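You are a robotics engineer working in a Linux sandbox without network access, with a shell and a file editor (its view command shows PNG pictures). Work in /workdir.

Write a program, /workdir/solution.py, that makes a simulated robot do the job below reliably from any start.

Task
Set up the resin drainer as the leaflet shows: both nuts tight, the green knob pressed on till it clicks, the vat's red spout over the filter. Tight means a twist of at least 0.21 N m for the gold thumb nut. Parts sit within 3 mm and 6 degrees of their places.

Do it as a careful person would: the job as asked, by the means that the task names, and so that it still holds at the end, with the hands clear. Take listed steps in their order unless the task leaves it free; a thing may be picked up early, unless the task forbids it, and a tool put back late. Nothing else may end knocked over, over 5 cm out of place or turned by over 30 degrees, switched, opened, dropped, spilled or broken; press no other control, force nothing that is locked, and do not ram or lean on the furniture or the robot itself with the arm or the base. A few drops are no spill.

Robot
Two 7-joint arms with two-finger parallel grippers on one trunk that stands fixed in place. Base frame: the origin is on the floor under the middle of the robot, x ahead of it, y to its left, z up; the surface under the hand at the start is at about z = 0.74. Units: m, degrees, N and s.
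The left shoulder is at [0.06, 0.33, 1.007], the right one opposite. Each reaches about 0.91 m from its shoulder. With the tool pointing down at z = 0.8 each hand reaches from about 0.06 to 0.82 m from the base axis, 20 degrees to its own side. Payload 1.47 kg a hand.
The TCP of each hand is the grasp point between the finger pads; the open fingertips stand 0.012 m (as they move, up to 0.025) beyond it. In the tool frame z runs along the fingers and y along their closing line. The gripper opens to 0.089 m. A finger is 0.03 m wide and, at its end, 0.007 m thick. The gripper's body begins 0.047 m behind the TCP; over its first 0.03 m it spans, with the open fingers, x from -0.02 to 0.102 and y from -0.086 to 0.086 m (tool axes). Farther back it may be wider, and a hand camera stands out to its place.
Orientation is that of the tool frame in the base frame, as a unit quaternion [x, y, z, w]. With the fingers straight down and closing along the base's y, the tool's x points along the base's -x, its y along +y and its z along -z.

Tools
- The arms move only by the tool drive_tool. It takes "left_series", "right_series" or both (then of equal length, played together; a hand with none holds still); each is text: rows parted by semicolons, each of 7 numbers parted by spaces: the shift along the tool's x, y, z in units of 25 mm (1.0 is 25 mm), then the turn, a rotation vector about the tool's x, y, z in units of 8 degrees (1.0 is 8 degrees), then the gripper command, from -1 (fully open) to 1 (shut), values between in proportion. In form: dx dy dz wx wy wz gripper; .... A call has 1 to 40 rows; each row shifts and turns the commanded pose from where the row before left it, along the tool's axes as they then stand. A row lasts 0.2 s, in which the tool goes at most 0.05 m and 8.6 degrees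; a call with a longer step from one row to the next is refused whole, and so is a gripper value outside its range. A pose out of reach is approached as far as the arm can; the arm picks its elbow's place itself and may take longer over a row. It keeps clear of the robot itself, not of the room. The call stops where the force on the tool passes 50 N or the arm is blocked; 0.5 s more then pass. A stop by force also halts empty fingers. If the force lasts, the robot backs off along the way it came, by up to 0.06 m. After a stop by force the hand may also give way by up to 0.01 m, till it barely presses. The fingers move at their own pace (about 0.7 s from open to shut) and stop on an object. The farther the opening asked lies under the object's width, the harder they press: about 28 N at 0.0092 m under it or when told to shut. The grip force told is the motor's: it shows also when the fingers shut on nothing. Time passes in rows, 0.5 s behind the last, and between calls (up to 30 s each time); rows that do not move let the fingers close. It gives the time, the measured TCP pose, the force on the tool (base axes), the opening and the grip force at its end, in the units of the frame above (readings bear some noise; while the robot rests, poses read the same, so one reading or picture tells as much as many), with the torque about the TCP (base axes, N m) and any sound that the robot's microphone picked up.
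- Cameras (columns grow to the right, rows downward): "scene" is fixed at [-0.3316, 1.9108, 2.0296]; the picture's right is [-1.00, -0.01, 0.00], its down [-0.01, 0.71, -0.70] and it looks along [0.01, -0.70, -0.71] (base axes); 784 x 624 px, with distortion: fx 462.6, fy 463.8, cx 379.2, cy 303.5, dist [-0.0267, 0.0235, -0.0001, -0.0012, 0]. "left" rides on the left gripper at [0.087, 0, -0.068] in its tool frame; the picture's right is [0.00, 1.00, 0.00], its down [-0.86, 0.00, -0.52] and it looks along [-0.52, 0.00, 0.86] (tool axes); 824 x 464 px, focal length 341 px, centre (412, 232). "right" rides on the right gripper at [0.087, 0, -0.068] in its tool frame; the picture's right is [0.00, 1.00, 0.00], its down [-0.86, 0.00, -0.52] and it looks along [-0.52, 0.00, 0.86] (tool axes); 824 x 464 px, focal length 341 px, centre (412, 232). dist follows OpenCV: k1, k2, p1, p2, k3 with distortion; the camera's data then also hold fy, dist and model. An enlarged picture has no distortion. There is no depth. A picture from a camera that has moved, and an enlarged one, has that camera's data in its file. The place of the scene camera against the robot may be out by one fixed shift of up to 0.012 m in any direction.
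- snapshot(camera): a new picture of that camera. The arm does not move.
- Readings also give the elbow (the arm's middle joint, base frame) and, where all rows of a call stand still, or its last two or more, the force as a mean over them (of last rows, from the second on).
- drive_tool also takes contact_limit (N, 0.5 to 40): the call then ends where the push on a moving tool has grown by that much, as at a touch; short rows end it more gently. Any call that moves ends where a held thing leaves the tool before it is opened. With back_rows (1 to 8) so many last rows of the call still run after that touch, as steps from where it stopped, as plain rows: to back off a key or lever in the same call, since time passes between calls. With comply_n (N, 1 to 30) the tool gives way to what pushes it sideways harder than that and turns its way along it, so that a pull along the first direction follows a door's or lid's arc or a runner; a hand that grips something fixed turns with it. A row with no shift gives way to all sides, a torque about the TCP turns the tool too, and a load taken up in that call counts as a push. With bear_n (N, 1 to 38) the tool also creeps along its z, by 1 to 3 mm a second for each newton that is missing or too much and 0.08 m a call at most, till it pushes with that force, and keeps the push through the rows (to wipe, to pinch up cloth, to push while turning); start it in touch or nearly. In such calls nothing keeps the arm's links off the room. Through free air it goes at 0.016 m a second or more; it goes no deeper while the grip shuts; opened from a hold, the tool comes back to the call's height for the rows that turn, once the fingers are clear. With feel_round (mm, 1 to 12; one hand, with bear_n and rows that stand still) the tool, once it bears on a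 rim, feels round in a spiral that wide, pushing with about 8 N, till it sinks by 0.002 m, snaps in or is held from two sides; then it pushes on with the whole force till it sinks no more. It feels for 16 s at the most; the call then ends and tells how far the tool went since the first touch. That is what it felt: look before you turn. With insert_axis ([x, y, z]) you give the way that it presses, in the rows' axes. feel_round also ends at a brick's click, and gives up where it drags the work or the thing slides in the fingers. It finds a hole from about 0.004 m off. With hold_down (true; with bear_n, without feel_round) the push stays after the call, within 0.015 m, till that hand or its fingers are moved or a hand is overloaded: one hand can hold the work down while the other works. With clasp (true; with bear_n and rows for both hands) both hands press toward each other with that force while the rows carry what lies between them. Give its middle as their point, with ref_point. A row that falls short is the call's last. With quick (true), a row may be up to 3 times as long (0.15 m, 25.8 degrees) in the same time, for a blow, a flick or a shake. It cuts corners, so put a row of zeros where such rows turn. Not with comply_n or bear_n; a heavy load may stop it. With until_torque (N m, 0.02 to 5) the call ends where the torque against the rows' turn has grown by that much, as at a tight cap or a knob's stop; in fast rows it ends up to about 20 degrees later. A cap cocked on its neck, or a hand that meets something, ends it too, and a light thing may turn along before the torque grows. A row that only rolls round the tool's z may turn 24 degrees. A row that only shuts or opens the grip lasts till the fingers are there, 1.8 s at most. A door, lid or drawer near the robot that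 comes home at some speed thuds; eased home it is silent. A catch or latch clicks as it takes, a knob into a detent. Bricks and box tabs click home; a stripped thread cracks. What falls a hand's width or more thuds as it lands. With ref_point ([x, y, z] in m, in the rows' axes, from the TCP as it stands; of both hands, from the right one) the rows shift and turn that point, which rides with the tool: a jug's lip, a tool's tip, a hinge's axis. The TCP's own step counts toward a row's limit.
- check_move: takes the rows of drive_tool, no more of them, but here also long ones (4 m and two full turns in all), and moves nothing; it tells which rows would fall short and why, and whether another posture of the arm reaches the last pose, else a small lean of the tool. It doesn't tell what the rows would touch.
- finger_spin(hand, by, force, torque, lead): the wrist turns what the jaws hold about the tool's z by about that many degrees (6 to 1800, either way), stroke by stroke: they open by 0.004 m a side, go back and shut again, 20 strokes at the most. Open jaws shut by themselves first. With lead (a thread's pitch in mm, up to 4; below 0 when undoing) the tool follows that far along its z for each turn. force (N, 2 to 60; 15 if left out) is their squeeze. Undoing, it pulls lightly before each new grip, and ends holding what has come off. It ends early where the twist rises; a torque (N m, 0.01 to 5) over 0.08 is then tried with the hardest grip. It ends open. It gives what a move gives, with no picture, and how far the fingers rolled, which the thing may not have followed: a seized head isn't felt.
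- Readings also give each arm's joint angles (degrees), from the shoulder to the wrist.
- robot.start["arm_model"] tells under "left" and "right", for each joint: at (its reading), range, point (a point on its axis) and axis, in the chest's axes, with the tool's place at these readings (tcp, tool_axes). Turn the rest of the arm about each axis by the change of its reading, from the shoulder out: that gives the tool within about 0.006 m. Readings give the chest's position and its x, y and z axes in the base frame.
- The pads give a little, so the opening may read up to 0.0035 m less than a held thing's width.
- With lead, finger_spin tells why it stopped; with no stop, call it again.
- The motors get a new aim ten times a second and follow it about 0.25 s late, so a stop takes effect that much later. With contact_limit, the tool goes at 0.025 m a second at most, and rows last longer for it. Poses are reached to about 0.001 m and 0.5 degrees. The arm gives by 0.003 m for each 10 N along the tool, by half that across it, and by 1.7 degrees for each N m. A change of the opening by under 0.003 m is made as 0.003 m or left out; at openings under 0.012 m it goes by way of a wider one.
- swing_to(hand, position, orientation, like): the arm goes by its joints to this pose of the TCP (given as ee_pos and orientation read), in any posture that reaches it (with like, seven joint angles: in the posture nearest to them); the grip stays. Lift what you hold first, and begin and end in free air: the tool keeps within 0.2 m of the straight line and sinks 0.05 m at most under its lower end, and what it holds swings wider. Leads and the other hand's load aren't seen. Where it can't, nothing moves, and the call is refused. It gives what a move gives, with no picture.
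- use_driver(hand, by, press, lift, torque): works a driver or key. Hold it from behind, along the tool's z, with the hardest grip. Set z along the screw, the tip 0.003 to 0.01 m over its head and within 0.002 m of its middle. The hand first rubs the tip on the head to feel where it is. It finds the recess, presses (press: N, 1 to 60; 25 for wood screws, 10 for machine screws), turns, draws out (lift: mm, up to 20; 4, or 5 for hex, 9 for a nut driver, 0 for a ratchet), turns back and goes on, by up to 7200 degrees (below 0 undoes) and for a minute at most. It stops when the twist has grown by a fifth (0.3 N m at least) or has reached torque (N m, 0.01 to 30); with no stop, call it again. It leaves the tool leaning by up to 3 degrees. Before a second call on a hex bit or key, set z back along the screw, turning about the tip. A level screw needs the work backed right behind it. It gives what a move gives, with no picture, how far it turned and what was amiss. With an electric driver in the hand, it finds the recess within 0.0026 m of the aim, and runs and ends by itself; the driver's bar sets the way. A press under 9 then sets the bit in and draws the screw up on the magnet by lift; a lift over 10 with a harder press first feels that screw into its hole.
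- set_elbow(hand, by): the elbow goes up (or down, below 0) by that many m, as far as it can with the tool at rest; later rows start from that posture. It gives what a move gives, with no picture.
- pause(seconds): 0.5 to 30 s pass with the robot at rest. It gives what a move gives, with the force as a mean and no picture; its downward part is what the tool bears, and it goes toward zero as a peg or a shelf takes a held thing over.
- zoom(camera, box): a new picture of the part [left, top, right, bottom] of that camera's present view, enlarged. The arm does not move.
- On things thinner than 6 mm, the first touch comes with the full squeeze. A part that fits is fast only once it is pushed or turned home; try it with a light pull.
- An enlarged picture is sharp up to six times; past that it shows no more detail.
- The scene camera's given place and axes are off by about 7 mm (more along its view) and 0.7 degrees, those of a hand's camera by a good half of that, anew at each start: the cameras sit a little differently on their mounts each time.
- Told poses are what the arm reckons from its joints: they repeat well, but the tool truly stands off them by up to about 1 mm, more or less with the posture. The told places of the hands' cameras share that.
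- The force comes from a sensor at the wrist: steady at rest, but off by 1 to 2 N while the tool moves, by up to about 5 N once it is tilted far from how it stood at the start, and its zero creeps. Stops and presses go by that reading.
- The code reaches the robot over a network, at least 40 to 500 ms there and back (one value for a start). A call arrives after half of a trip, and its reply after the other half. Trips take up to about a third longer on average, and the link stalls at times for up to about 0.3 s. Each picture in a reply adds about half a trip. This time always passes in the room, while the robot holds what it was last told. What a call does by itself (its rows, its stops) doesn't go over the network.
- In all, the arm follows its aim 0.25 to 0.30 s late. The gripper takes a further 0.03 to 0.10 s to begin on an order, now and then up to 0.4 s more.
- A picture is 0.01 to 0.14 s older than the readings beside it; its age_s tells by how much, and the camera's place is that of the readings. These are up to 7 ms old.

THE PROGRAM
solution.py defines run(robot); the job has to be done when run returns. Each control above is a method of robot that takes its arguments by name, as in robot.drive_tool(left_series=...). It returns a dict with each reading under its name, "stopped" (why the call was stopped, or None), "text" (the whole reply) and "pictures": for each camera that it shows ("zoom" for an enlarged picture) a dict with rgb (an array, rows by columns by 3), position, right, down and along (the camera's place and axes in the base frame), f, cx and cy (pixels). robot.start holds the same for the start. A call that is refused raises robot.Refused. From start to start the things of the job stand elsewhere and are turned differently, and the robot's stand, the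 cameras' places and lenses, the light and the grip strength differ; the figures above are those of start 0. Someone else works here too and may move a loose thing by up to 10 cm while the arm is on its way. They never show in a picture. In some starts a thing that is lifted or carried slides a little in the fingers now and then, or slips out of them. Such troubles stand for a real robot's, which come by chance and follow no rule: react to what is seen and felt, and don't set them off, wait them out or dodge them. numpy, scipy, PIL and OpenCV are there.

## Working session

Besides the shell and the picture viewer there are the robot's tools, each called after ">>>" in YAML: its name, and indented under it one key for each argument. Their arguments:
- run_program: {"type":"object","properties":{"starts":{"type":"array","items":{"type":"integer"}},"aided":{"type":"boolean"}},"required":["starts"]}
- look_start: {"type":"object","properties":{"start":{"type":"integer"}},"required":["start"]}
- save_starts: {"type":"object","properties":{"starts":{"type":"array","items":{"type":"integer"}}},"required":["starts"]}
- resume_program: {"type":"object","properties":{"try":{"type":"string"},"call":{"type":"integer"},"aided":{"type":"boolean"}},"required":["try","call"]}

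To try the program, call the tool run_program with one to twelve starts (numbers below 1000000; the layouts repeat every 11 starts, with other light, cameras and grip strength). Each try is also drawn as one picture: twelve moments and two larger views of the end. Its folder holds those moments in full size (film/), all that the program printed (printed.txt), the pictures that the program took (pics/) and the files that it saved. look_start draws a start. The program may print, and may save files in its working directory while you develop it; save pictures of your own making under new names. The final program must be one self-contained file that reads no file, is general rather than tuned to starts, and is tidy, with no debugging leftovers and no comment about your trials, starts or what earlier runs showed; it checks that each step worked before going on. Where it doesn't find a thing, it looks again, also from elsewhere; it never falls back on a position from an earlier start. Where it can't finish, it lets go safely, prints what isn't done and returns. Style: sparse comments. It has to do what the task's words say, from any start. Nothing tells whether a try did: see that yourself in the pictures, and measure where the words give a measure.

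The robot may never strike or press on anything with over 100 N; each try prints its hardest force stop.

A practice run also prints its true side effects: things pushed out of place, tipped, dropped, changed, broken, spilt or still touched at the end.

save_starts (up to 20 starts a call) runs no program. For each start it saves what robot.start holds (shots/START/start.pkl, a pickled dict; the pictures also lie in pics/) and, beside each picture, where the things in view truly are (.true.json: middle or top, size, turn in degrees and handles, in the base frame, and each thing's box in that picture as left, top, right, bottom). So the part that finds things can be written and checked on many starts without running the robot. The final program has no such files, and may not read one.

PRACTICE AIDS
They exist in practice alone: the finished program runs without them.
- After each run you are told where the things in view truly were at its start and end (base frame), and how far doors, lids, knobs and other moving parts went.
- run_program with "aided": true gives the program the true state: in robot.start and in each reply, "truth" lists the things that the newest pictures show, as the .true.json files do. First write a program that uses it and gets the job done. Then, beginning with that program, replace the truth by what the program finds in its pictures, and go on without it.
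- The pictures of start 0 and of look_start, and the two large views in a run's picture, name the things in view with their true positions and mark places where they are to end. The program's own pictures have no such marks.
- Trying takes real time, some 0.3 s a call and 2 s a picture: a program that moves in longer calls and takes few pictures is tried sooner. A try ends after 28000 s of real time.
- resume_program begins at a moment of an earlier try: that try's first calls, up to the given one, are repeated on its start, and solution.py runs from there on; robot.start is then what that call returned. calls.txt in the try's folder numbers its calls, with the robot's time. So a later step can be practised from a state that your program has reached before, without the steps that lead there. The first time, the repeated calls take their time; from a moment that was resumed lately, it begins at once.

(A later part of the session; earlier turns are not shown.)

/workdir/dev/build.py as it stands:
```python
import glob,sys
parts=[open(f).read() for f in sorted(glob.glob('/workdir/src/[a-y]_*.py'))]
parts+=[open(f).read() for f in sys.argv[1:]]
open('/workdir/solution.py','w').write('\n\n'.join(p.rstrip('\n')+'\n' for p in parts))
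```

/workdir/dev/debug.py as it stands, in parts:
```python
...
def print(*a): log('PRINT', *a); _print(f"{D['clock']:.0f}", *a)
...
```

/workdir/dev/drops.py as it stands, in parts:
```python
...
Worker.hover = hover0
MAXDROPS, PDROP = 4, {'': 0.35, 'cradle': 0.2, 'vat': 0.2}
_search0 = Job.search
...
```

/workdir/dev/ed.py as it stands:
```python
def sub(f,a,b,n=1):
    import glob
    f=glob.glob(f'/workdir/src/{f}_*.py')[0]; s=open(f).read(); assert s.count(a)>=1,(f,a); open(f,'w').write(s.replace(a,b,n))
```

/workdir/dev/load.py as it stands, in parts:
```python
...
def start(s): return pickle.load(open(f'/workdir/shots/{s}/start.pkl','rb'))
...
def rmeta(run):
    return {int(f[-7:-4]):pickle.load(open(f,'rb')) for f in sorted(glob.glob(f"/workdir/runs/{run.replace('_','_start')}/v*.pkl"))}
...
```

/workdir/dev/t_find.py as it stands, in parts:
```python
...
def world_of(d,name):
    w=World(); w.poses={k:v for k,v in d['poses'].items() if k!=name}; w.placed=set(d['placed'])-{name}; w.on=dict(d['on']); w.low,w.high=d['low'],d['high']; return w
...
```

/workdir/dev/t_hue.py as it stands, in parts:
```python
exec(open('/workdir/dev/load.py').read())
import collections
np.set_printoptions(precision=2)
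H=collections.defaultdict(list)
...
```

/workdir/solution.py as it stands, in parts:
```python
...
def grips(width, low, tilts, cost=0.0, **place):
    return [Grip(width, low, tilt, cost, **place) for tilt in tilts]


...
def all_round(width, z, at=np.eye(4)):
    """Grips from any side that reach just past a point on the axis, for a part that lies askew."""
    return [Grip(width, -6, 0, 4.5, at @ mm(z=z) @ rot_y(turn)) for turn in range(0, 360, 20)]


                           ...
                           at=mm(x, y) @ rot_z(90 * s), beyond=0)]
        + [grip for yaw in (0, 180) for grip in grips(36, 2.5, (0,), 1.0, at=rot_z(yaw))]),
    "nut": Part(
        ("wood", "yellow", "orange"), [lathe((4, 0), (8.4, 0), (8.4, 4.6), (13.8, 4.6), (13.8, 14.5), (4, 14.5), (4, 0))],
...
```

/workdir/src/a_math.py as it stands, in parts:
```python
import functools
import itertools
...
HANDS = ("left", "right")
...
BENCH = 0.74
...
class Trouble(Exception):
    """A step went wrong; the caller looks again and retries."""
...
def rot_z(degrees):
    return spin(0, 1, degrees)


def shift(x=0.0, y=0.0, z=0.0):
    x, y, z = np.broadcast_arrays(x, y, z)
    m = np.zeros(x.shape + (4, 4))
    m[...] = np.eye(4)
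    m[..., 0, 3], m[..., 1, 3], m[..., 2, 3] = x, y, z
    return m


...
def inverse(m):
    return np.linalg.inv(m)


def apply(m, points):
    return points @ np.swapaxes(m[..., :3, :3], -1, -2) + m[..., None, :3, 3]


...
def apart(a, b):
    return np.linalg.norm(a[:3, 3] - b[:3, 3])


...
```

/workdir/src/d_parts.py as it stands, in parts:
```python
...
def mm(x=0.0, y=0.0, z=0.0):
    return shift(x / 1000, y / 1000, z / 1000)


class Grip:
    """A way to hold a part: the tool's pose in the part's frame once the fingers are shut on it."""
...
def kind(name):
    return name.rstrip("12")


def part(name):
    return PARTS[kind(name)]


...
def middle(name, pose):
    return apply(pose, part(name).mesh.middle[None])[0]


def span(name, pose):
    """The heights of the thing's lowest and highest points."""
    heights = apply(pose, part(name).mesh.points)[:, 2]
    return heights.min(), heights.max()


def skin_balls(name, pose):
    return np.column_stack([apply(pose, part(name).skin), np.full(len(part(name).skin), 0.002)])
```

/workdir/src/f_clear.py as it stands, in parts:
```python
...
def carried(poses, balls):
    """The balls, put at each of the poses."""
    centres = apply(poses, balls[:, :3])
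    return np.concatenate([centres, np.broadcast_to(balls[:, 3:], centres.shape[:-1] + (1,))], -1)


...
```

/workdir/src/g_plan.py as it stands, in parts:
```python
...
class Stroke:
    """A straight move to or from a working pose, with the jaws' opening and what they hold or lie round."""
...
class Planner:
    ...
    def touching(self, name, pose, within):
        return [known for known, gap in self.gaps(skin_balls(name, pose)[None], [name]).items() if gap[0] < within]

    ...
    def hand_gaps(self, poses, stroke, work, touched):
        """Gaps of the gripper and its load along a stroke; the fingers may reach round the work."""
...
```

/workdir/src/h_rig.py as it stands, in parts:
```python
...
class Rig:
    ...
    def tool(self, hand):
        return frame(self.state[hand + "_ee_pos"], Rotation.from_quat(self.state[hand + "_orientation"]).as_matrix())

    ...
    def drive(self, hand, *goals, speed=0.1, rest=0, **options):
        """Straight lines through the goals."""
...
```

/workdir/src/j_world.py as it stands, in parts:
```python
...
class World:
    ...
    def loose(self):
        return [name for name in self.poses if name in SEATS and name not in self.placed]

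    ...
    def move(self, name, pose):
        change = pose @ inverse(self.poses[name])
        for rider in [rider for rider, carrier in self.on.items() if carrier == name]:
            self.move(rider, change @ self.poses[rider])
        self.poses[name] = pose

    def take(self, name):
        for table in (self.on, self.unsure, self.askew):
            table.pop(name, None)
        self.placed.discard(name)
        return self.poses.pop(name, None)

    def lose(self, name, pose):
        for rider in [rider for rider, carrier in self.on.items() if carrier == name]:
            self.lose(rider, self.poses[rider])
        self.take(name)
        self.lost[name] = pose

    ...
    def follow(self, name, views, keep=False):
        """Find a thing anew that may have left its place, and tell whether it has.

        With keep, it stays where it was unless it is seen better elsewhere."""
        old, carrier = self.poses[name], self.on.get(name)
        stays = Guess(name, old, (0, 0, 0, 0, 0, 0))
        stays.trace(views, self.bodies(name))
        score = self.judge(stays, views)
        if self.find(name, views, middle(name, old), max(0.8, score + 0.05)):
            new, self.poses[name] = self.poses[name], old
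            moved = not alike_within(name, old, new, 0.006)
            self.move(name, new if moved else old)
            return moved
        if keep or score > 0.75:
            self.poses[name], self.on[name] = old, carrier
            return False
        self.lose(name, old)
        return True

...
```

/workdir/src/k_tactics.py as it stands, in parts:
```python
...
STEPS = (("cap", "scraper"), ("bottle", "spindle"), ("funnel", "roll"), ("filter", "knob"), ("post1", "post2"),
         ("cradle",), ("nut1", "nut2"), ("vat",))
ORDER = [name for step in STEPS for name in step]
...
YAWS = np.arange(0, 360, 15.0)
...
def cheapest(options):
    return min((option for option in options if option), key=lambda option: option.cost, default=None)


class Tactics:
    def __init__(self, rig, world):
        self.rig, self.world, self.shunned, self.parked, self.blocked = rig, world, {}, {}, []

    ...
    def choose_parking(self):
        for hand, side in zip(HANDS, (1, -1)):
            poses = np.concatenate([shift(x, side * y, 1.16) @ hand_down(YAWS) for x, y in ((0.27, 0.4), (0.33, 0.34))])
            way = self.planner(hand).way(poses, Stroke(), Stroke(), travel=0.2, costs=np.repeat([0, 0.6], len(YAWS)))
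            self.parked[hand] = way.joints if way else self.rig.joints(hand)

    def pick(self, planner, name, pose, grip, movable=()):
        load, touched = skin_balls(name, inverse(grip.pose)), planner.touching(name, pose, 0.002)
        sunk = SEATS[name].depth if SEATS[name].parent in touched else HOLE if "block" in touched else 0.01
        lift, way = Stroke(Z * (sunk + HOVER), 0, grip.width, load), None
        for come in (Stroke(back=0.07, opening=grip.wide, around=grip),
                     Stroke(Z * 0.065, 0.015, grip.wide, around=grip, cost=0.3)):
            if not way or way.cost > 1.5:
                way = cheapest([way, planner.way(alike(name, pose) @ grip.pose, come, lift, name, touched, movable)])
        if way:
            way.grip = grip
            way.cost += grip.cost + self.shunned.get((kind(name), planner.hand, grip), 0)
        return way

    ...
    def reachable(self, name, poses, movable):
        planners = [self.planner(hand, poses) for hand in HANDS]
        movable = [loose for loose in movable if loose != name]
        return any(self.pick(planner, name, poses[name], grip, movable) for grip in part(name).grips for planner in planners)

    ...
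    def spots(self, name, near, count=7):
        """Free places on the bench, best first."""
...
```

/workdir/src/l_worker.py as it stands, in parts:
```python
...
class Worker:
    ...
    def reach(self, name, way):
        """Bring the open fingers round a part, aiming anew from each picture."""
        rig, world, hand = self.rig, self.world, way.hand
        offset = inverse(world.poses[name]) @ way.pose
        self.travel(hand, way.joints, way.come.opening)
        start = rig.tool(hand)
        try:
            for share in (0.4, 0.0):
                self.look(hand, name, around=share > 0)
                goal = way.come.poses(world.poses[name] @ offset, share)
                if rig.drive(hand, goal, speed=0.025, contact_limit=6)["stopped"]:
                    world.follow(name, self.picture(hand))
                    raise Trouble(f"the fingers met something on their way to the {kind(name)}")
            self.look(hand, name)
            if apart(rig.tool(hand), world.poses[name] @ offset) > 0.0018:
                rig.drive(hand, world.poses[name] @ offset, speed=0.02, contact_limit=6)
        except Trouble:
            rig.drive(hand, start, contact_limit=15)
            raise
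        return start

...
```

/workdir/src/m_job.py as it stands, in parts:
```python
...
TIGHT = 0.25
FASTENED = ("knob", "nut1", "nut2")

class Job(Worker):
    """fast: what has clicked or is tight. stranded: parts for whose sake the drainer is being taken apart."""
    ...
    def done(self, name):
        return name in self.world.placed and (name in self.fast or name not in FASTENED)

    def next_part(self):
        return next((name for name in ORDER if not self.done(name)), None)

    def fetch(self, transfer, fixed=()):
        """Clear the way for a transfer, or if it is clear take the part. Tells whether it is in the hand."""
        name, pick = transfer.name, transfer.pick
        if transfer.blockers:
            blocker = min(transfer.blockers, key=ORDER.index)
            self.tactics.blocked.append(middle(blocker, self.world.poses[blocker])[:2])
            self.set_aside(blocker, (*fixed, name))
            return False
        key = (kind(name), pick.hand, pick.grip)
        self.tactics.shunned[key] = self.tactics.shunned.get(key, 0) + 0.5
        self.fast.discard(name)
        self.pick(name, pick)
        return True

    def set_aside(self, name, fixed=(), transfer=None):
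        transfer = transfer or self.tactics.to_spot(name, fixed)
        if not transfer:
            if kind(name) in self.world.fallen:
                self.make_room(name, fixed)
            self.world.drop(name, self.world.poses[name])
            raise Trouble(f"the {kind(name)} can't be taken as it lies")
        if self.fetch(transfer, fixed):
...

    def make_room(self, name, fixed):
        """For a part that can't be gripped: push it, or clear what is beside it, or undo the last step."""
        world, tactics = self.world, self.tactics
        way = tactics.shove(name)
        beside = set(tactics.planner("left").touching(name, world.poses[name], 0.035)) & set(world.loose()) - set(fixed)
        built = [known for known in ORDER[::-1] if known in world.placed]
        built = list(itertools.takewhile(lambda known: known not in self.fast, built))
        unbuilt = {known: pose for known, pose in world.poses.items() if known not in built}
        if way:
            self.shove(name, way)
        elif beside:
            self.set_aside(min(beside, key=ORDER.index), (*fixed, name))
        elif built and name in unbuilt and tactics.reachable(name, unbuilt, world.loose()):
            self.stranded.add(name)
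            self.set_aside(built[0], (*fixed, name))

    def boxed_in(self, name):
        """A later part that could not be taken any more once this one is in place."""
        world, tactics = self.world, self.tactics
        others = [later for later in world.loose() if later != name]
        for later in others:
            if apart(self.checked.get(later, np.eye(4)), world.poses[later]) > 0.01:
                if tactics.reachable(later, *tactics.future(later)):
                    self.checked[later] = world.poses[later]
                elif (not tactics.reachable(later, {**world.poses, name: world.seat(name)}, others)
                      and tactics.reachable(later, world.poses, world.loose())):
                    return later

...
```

```bash
cd /workdir; pgrep -af python | head; diff -rq src bak/src_2030; grep -n "def shove" -A32 src/k_tactics.py | head -40
```

```text
Files src/i_fit.py and bak/src_2030/i_fit.py differ
Files src/j_world.py and bak/src_2030/j_world.py differ
Files src/k_tactics.py and bak/src_2030/k_tactics.py differ
Files src/l_worker.py and bak/src_2030/l_worker.py differ
114:    def shove(self, name):
115-        """A way for the shut fingers to push or rake a part that can't be gripped to where it has more room."""
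116-        world, pose, ways = self.world, self.world.poses[name], []
117-        planners, skin = [self.planner(hand) for hand in HANDS], skin_balls(name, pose)
118-        tips = np.array([mm(0, side, up) @ rot_z(turn) @ Grip(0, 0, tilt, beyond=0).pose for side in (0, 6, -6)
119-                         for up in (0, 3) for turn in (0, 90, 180, 270) for tilt in (0, 25, -25, 45, -45, 55, -55)])
120-        aims = np.abs(tips[:, 1, 3]) * 50 + np.abs(tips[:, 1, 1]) + np.abs(tips[:, 0, 2]) + np.maximum(0, -tips[:, 0, 2])
121-        for yaw, length in itertools.product(np.degrees(np.arctan2(pose[1, 2], pose[0, 2])) + YAWS, (0.04, 0.075)):
122-            ahead = shift(*middle(name, pose)) @ rot_z(yaw)
123-            push = Stroke(ahead[:3, 0] * length, opening=0.0)
124-            path = (skin + np.linspace(0, 1, 8)[:, None, None] * [*push.world, 0]).reshape(-1, 1, 4)
125-            gaps = np.min(list(planners[0].gaps(path, [name, "room"]).values()), axis=0).reshape(8, -1)
126-            end = (ahead[:3, 3] + push.world)[:2]
127-            if gaps.min() < min(gaps[0].min(), 0) - 0.002 or min(*end - world.low, *world.high - end) < 0.07:
128-                continue
129-            x, y, z = apply(inverse(ahead), skin[:, :3]).T
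130-            backs = x[np.abs(y) < 0.025].min() - np.arange(0.006, 0.03, 0.003)
131-            poses = ahead @ shift(backs, 0, max(z.min() + 0.003, -0.015))[:, None] @ tips
132-            for come in (Stroke(Z * 0.08, opening=0.0), Stroke(Z * 0.03, 0.05, 0.0)):
133-                clear = planners[0].hand_gaps(poses.reshape(-1, 4, 4), come, None, ())[name].reshape(len(backs), -1) > 0
134-                nearest = poses[clear.argmax(0), np.arange(len(tips))]
135-                costs = np.where(clear.any(0), aims, np.inf) - 200 * gaps[-1].mean()
136-                ways.append(cheapest(planner.way(nearest, come, push, name, costs=costs) for planner in planners))
137-        ways = sorted((way for way in ways if way), key=lambda way: way.cost)
138-        freeing = (way for way in ways[:16] if self.reachable(
139-            name, {**world.poses, name: shift(*way.go.world * 0.85) @ pose}, world.loose()))
140-        return next(freeing, cheapest(ways))
141-
142-    def spots(self, name, near, count=7):
143-        """Free places on the bench, best first."""
144-        world = self.world
145-        grid = np.mgrid[0.29:0.72:0.02, -0.44:0.45:0.02].reshape(2, -1).T
146-        gap = np.minimum(grid[:, 0] - world.low[0] + 0.04, grid[:, 1] - world.low[1] - 0.03)
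```

```bash
cd /workdir; python3 - <<'E'
exec(open('dev/ed.py').read())
s=open('src/k_tactics.py').read(); a=s.index('    def shove(self'); b=s.index('    def spots(self')
new='''    def shoves(self, name):
        """Ways for the shut fingers to push or rake a part that can't be gripped toward more room, best first."""
        world, pose, ways = self.world, self.world.poses[name], []
        planners, skin = [self.planner(hand) for hand in HANDS], skin_balls(name, pose)
        tips = np.array([mm(0, side) @ rot_z(turn) @ Grip(0, 0, tilt, beyond=0).pose
                         for side in (0, 7, -7) for turn in (0, 90, 180, 270) for tilt in (0, 25, -25, 45, -45)])
        aims = np.abs(tips[:, 1, 3]) * 50 + np.abs(tips[:, 1, 1]) + np.abs(tips[:, 0, 2])
        for yaw in np.degrees(np.arctan2(pose[1, 2], pose[0, 2])) + YAWS:
            ahead, lengths = shift(*middle(name, pose)) @ rot_z(yaw), np.arange(8) * 0.01
            path = carried(shift(*ahead[:3, :1] * lengths), skin)
            gaps = np.min(list(planners[0].gaps(path.reshape(-1, 1, 4), [name, "room"]).values()), axis=0).reshape(8, -1)
            ends = ahead[:2, 3] + lengths[:, None] * ahead[:2, 0]
            free = np.cumprod(gaps.min(1) >= min(gaps[0].min(), 0) - 0.002).astype(bool)
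            free &= np.minimum(ends - world.low, world.high - ends).min(1) > 0.07
            if not free[4:].any():
                continue
            x, y, z = apply(inverse(ahead), skin[:, :3]).T
            backs = x[np.abs(y) < 0.025].min() - np.arange(0.01, 0.03, 0.004)
            poses = ahead @ shift(backs, 0, max(z.min() + 0.004, -0.015))[:, None] @ tips
            for come in (Stroke(Z * 0.08, opening=0.0), Stroke(Z * 0.03, 0.05, 0.0)):
                clear = planners[0].hand_gaps(poses.reshape(-1, 4, 4), come, None, ())[name].reshape(len(backs), -1) > 0
                nearest = poses[clear.argmax(0), np.arange(len(tips))]
                for k in {np.flatnonzero(free)[-1], 4 + free[4:].argmax()}:
                    costs, push = np.where(clear.any(0), aims, np.inf) - 200 * gaps[k].mean(), ahead[:3, 0] * lengths[k]
                    ways.append(cheapest(planner.way(nearest, come, Stroke(push, opening=0.0), name, costs=costs)
                                         for planner in planners))
        return sorted(filter(None, ways), key=lambda way: way.cost)

'''
open('src/k_tactics.py','w').write(s[:a]+new+s[b:])
s=open('src/m_job.py').read(); a=s.index('    def make_room(self'); b=s.index('    def boxed_in(self')
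new='''    def make_room(self, name, fixed):
        """For a part that can't be gripped: push it, or clear what is beside it, or undo the last step."""
        world, tactics = self.world, self.tactics
        pose, shoves = world.poses[name], tactics.shoves(name)
        beside = set(tactics.planner("left").touching(name, pose, 0.035)) & set(world.loose()) - set(fixed)
        built = [known for known in ORDER[::-1] if known in world.placed]
        built = list(itertools.takewhile(lambda known: known not in self.fast, built))
        unbuilt = {known: at for known, at in world.poses.items() if known not in built}

        def freeing(poses):
            return next((way for way in shoves[:10] if tactics.reachable(
                name, {**poses, name: shift(*0.85 * way.go.world) @ pose}, world.loose())), None)

        way = freeing(world.poses)
        if beside and not way:
            self.set_aside(min(beside, key=ORDER.index), (*fixed, name))
        elif built and not way and name in unbuilt and tactics.reachable(name, unbuilt, world.loose()):
            self.stranded.add(name)
            self.set_aside(built[0], (*fixed, name))
        elif shoves:
            self.shove(name, way or freeing(unbuilt) or shoves[0])

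'''
open('src/m_job.py','w').write(s[:a]+new+s[b:])
sub('m','''        return next((name for name in ORDER if not self.done(name)), None)
''','''        """Within a step, the parts are all put in place before any is fastened."""
        for step in STEPS:
            undone = [name for name in step if not self.done(name)]
            if undone:
                return min(undone, key=lambda name: name in self.world.placed)
''')
sub('m','''        key = (kind(name), pick.hand, pick.grip)
        self.tactics.shunned[key] = self.tactics.shunned.get(key, 0) + 0.5
        self.fast.discard(name)
        self.pick(name, pick)
        return True
''','''        self.fast.discard(name)
        penalty = 0.5
        try:
            self.pick(name, pick)
        except Trouble as trouble:
            penalty += 2 * (not isinstance(trouble, Moved))
            raise
        finally:
            self.tactics.shunned[kind(name), pick.hand, pick.grip] += penalty
        return True
''')
sub('k','''self.rig, self.world, self.shunned, self.parked, self.blocked = rig, world, {}, {}, []''','''self.rig, self.world, self.parked, self.blocked = rig, world, {}, []
        self.shunned = collections.Counter()''')
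sub('k','''self.shunned.get((kind(name), planner.hand, grip), 0)''','''self.shunned[kind(name), planner.hand, grip]''')
sub('a','import functools','import collections\nimport functools')
sub('l','''                rig.drive(hand, world.poses[name] @ offset, speed=0.02, contact_limit=6)
        except''','''                rig.drive(hand, world.poses[name] @ offset, speed=0.02, contact_limit=6)
            if apart(rig.tool(hand), world.poses[name] @ offset) > 0.005:
                raise Trouble(f"the hand does not get to the {kind(name)}")
        except''')
sub('j','''            self.move(name, new if moved else old)
            return moved
''','''            if moved and kind(name) in self.fallen:
                self.lose(name, old)
            else:
                self.move(name, new if moved else old)
            return moved
''')
E
head -30 src/a_math.py
cat > dev/t_base.py <<'E'
# t_base.py RUN VIEW NAME N: parts dropped at random places of the base: what does make_room do?
exec(open('/workdir/dev/t_find.py').read().split("if __name__")[0])
run,k,name,N=sys.argv[1],int(sys.argv[2]),sys.argv[3],int(sys.argv[4])
M=rmeta(run); rng=np.random.default_rng(int(sys.argv[5]) if sys.argv[5:] else 1)
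class R: pass
r=R(); r.start=start(0); n=0
while n<N:
    J=Job(r); J.world=J.tactics.world=w=world_of(M[k],name); T=J.tactics; T.choose_parking(); J.fast={'knob'}&w.placed; out=[]
    xy=rng.uniform([-135,-75],[135,75]) if n or sys.argv[5:] else (49,-57); rest=rng.integers(len(part(name).rests)) if n else 2
    pose=w.poses['base']@mm(*xy,14.2)@rot_z(rng.uniform(0,360))@part(name).rests[rest]
    if min(T.planner('left').gaps(skin_balls(name,pose)[None]*[1,1,1,0],['room']).values())[0]<0: continue
    n+=1; w.poses[name]=pose; t0=time.process_time(); loc=inverse(w.poses['base'])[:3,:3]
    def shove(nm,s): out.append(f"shove{s.hand[0]}{(loc@s.go.world*1000)[:2].round()}"); w.poses[name]=shift(*s.go.world*0.85)@w.poses[name]
    def aside(nm,fixed): out.append('-'+nm); w.take(nm)
    J.shove,J.set_aside=shove,aside
    for step in range(7):
        if T.reachable(name,w.poses,w.loose()): out.append('grip'); break
        c=len(out); J.make_room(name,())
        if len(out)==c: out.append('STUCK'); break
    print(np.round(xy),rest,*out,f'{time.process_time()-t0:.0f}s',flush=True)
E
export OMP_NUM_THREADS=1; (timeout 540 python3 dev/t_base.py 034_67 190 nut2 14 5 > /tmp/b2.txt 2>&1 &); timeout 550 python3 dev/t_base.py 034_67 190 nut2 12; cat /tmp/b2.txt
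```

```text
import collections
import functools
import itertools

import cv2
import numpy as np
from scipy.sparse.csgraph import dijkstra
from scipy.spatial.transform import Rotation

HANDS = ("left", "right")
X, Y, Z = np.eye(3)
BENCH = 0.74
WIDEST = 0.0888
EYE, GAZE = np.array([0.087, 0.0, -0.068]), np.array([-0.52, 0.0, 0.86])


class Trouble(Exception):
    """A step went wrong; the caller looks again and retries."""


class Moved(Trouble):
    """Something is not where the plan had it."""


def attempt(action, *arguments):
    try:
        action(*arguments)
    except Trouble as trouble:
        print(trouble)

[ 49 -57] 2 shovel[-3. 40.] STUCK 62s
[-21.  49.] 2 -nut1 -cradle -post2 grip 59s
[-46.  43.] 2 -nut1 -cradle -post2 grip 49s
[-4. 72.] 2 -nut1 -cradle shover[44. 54.] grip 50s
[127.   2.] 0 shover[-40.   1.] STUCK 39s
[38. 53.] 1 -nut1 -cradle -post2 grip 46s
[-65.  51.] 1 STUCK 14s
[49. 43.] 2 STUCK 16s
[-133.   22.] 1 shovel[-23.  66.] grip 13s
[-5. 59.] 2 -nut1 -cradle -post2 grip 71s
[-128.   26.] 1 grip 1s
[-49.  29.] 0 -nut1 -cradle -post2 grip 39s
[135.  23.] 2 grip 2s
[-18.  71.] 0 -nut1 -cradle grip 32s
[-29.  -1.] 2 STUCK 18s
[-119.    8.] 2 STUCK 13s
[ 56. -75.] 2 grip 2s
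[-14.  45.] 2 -nut1 -cradle -post2 grip 57s
[81.  1.] 0 STUCK 13s
[-27.  65.] 0 -nut1 -cradle grip 33s
[52. 20.] 1 STUCK 18s
[-32.  32.] 1 STUCK 19s
[119.  74.] 1 shover[-31.  25.] grip 17s
[-27.   8.] 1 STUCK 20s
[-49. -15.] 1 STUCK 16s
[-22.  20.] 1 STUCK 19s
```

```bash
cd /workdir; python3 - <<'E'
exec(open('dev/ed.py').read())
sub('m','''        beside = set(tactics.planner("left").touching(name, pose, 0.035)) & set(world.loose()) - set(fixed)
''','''        near = set(tactics.planner("left").touching(name, pose, 0.035))
        beside, penned = near & set(world.loose()) - set(fixed), "base" in near and not shoves
''')
sub('m','''        elif built and not way and name in unbuilt and tactics.reachable(name, unbuilt, world.loose()):''','''        elif built and not way and name in unbuilt and (penned or tactics.reachable(name, unbuilt, world.loose())):''')
s=open('dev/t_base.py').read().replace('range(7)','range(8)'); open('dev/t_base.py','w').write(s)
E
export OMP_NUM_THREADS=1; (timeout 570 python3 dev/t_base.py 034_67 190 nut2 14 5 > /tmp/b2.txt 2>&1 &); timeout 575 python3 dev/t_base.py 034_67 190 nut2 12; cat /tmp/b2.txt
```

```text
[ 49 -57] 2 shovel[-3. 40.] -nut1 -cradle -post2 -post1 STUCK 87s
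[-21.  49.] 2 -nut1 -cradle -post2 grip 49s
[-46.  43.] 2 -nut1 -cradle -post2 grip 38s
[-4. 72.] 2 -nut1 -cradle shover[44. 54.] grip 44s
[127.   2.] 0 shover[-40.   1.] -nut1 -cradle -post2 -post1 STUCK 59s
[38. 53.] 1 -nut1 -cradle -post2 grip 40s
[-65.  51.] 1 -nut1 -cradle -post2 -post1 STUCK 50s
[49. 43.] 2 -nut1 -cradle -post2 shover[  3. -40.] -post1 STUCK 111s
[-133.   22.] 1 shovel[-23.  66.] grip 14s
[135.  23.] 2 grip 1s
[-18.  71.] 0 -nut1 -cradle grip 28s
[-29.  -1.] 2 -nut1 -cradle -post2 -post1 STUCK 56s
[-119.    8.] 2 -nut1 -cradle -post2 -post1 shovel[39. -9.] STUCK 66s
[ 56. -75.] 2 grip 2s
[-14.  45.] 2 -nut1 -cradle -post2 grip 46s
[81.  1.] 0 -nut1 -cradle -post2 -post1 STUCK 36s
[-27.  65.] 0 -nut1 -cradle grip 30s
[52. 20.] 1 -nut1 -cradle -post2 -post1 STUCK 57s
[-32.  32.] 1 -nut1 -cradle -post2 shover[-36. -17.] -post1 STUCK 90s
[119.  74.] 1 shover[-31.  25.] grip 16s
[-27.   8.] 1 -nut1 -cradle -post2 -post1 STUCK 70s
[-49. -15.] 1 -nut1 -cradle -post2 -post1 STUCK 54s
```

```bash
cd /workdir; python3 - <<'E'
exec(open('dev/ed.py').read())
sub('m','''        built = [known for known in ORDER[::-1] if known in world.placed]
        built = list(itertools.takewhile(lambda known: known not in self.fast, built))
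''','''        captive = {known for fast in self.fast for known in FASTENED[fast]}
        built = [known for known in ORDER[::-1] if known in world.placed and known not in captive]
''')
sub('m','''FASTENED = ("knob", "nut1", "nut2")''','''# What has to be fastened, and what can't be taken out any more once it is.
FASTENED = {"knob": ("knob", "roll", "spindle"), "nut1": ORDER, "nut2": ORDER}''')
s=open('dev/t_base.py').read().replace('range(8)','range(11)'); open('dev/t_base.py','w').write(s)
E
export OMP_NUM_THREADS=1; (timeout 570 python3 dev/t_base.py 034_67 190 nut2 14 5 > /tmp/b2.txt 2>&1 &); timeout 575 python3 dev/t_base.py 034_67 190 nut2 8 | sed 's/-nut1 -cradle/../'; sed 's/-nut1 -cradle/../' /tmp/b2.txt
```

```text
[ 49 -57] 2 .. -post2 -post1 -filter -funnel -bottle grip 170s
[-21.  49.] 2 .. -post2 grip 51s
[-46.  43.] 2 .. -post2 grip 40s
[-4. 72.] 2 .. shover[44. 54.] grip 45s
[127.   2.] 0 shover[-40.   1.] .. -post2 -post1 -filter -funnel -bottle -scraper -cap STUCK 81s
[38. 53.] 1 .. -post2 grip 40s
[-65.  51.] 1 .. -post2 -post1 -filter -funnel grip 55s
[135.  23.] 2 grip 1s
[-18.  71.] 0 .. grip 29s
[-29.  -1.] 2 .. -post2 -post1 -filter -funnel shover[58. 39.] grip 83s
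[-119.    8.] 2 .. -post2 -post1 -filter -funnel -bottle -scraper grip 104s
[ 56. -75.] 2 grip 2s
[-14.  45.] 2 .. -post2 grip 48s
[81.  1.] 0 .. -post2 -post1 -filter -funnel -bottle -scraper shovel[39.  9.] shover[-40.   1.] -cap 100s
[-27.  65.] 0 .. grip 28s
[52. 20.] 1 .. -post2 -post1 -filter -funnel -bottle shover[-1. 70.] grip 84s
```

```bash
cd /workdir; python3 - <<'E'
exec(open('dev/ed.py').read())
sub('m','''        beside, penned = near & set(world.loose()) - set(fixed), "base" in near and not shoves
''','''        beside = near & set(world.loose()) - set(fixed)
        penned = "base" in near and (not shoves or span(name, pose)[0] > BENCH + 0.01)
''')
E
python3 dev/lg.py 034_71 470 480 -a | cut -c1-120; python3 dev/mkresume.py 034_71 116 "post2=[0.3,0.4,0.74]"; python3 dev/build.py dev/debug.py dev/resume.py; grep -n "" dev/build.py
```

```text
 470.3 #315 drive l 7 p [192.2 417.3 817.7] F [0.2 -0.2 -0.2] w 9.9 0.1 STOP stopped in row 7 (left hand): the held thin
 470.3 > abandon ==
 471.3 #316 drive l 1 p [192.2 417.3 817.7] F [0.2 -0.2 -0.1] w 36.0 0.1 q
 473.7 #317 drive l 4 {8} p [192.1 417.3 859.9] F [0.4 -0.3 -0.3] w 36.0 0.1 q
 473.7 PRINT the post has slipped out of the fingers; trying again
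 473.7 > search ==== post2
 476.1 #318 swing l p [ 509.5 394.1 1208.8] F [0.4 -0.8 -0.4] w 36.0 0.0 [15 -43 -26 141 70 25 -79]
 478.5 #319 swing l p [ 269.5 399.6 1160.6] F [0.3 -0.8 0.1] w 36.0 0.1 [-4 -46 -7 121 -5 104 -10]
call 323
1:import glob,sys
2:parts=[open(f).read() for f in sorted(glob.glob('/workdir/src/[a-y]_*.py'))]
3:parts+=[open(f).read() for f in sys.argv[1:]]
4:open('/workdir/solution.py','w').write('\n\n'.join(p.rstrip('\n')+'\n' for p in parts))
```

>>> resume_program:
  try: "034_start71"
  call: 317
  aided: true

```text
start 71: the program ran to its end; ended at 1140 s after 407 calls; force stops 0; side effects: none; picture: runs/035_start71/film.png
truly, at the start (base frame, m): drainer base middle [0.653, 0.051, 0.761], turned -90.0 degrees; square post middle [0.684, 0.45, 0.837], turned -92.0 degrees; square post middle [0.682, 0.385, 0.837], turned -92.0 degrees; small brown bottle middle [0.492, 0.075, 0.79], turned -82.0 degrees; blue funnel middle [0.811, 0.188, 0.767], turned -51.0 degrees; pink filter middle [0.426, 0.189, 0.759], turned 1.0 degrees; yellow cradle middle [0.43, -0.144, 0.769], turned 177.0 degrees; small black vat middle [0.74, -0.198, 0.754], turned 0.0 degrees; orange scraper middle [0.602, 0.265, 0.808], turned -92.0 degrees; red bottle top middle [0.928, 0.384, 0.749], turned 24.0 degrees; wooden spindle middle [0.473, 0.378, 0.812], turned 60.0 degrees; short paper roll middle [0.616, 0.553, 0.795], turned 132.0 degrees; gold thumb nut middle [0.679, -0.374, 0.747], turned 7.0 degrees; gold thumb nut middle [0.632, -0.142, 0.747], turned 45.0 degrees; green knob middle [0.785, 0.332, 0.749], turned -14.0 degrees
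truly, at the end (base frame, m): drainer base middle [0.653, 0.051, 0.761], turned -90.0 degrees; square post middle [0.693, -0.041, 0.845], turned 88.0 degrees; square post middle [0.693, 0.143, 0.845], turned -92.0 degrees; small brown bottle middle [0.614, 0.051, 0.804], turned -97.0 degrees; blue funnel middle [0.614, 0.051, 0.863], turned -66.0 degrees; pink filter middle [0.614, 0.051, 0.883], turned 16.0 degrees; yellow cradle middle [0.679, 0.051, 0.945], turned -90.0 degrees; small black vat middle [0.685, 0.051, 0.966], turned -90.0 degrees; orange scraper middle [0.613, 0.172, 0.816], turned -90.0 degrees; red bottle top middle [0.597, 0.117, 0.763], turned 114.0 degrees; short paper roll middle [0.613, -0.049, 0.825], turned 41.0 degrees; gold thumb nut middle [0.693, -0.041, 0.931], turned 34.0 degrees; gold thumb nut middle [0.693, 0.143, 0.931], turned 5.0 degrees; green knob middle [0.613, -0.049, 0.896], turned -40.0 degrees
1140 The drainer is set up.
```

```bash
cd /workdir; python3 - <<'E'
exec(open('dev/ed.py').read())
sub('d','''        + [grip for yaw in (0, 180) for grip in grips(36, 2.5, (0,), 1.0, at=rot_z(yaw))]),''','''        + [grip for yaw in (0, 180) for grip in grips(36, 2.5, (0,), 1.0, at=rot_z(yaw))]
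        + [grip for yaw in (90, 270) for grip in all_round(70, 28, mm(0, 33) @ rot_z(yaw))[::2]]),''')
s=open('dev/drops.py').read().replace("MAXDROPS, PDROP = 4, {'': 0.35, 'cradle': 0.2, 'vat': 0.2}","MAXDROPS, PDROP = 3, {'': 0.08, 'knob': 0.3, 'post': 0.2, 'nut': 0.45, 'cradle': 0.35, 'vat': 0.6}"); open('dev/drops.py','w').write(s)
E
python3 dev/build.py dev/debug.py dev/drops.py; python3 -c "import ast;ast.parse(open('/workdir/solution.py').read())"
```

```text
(no output)
```

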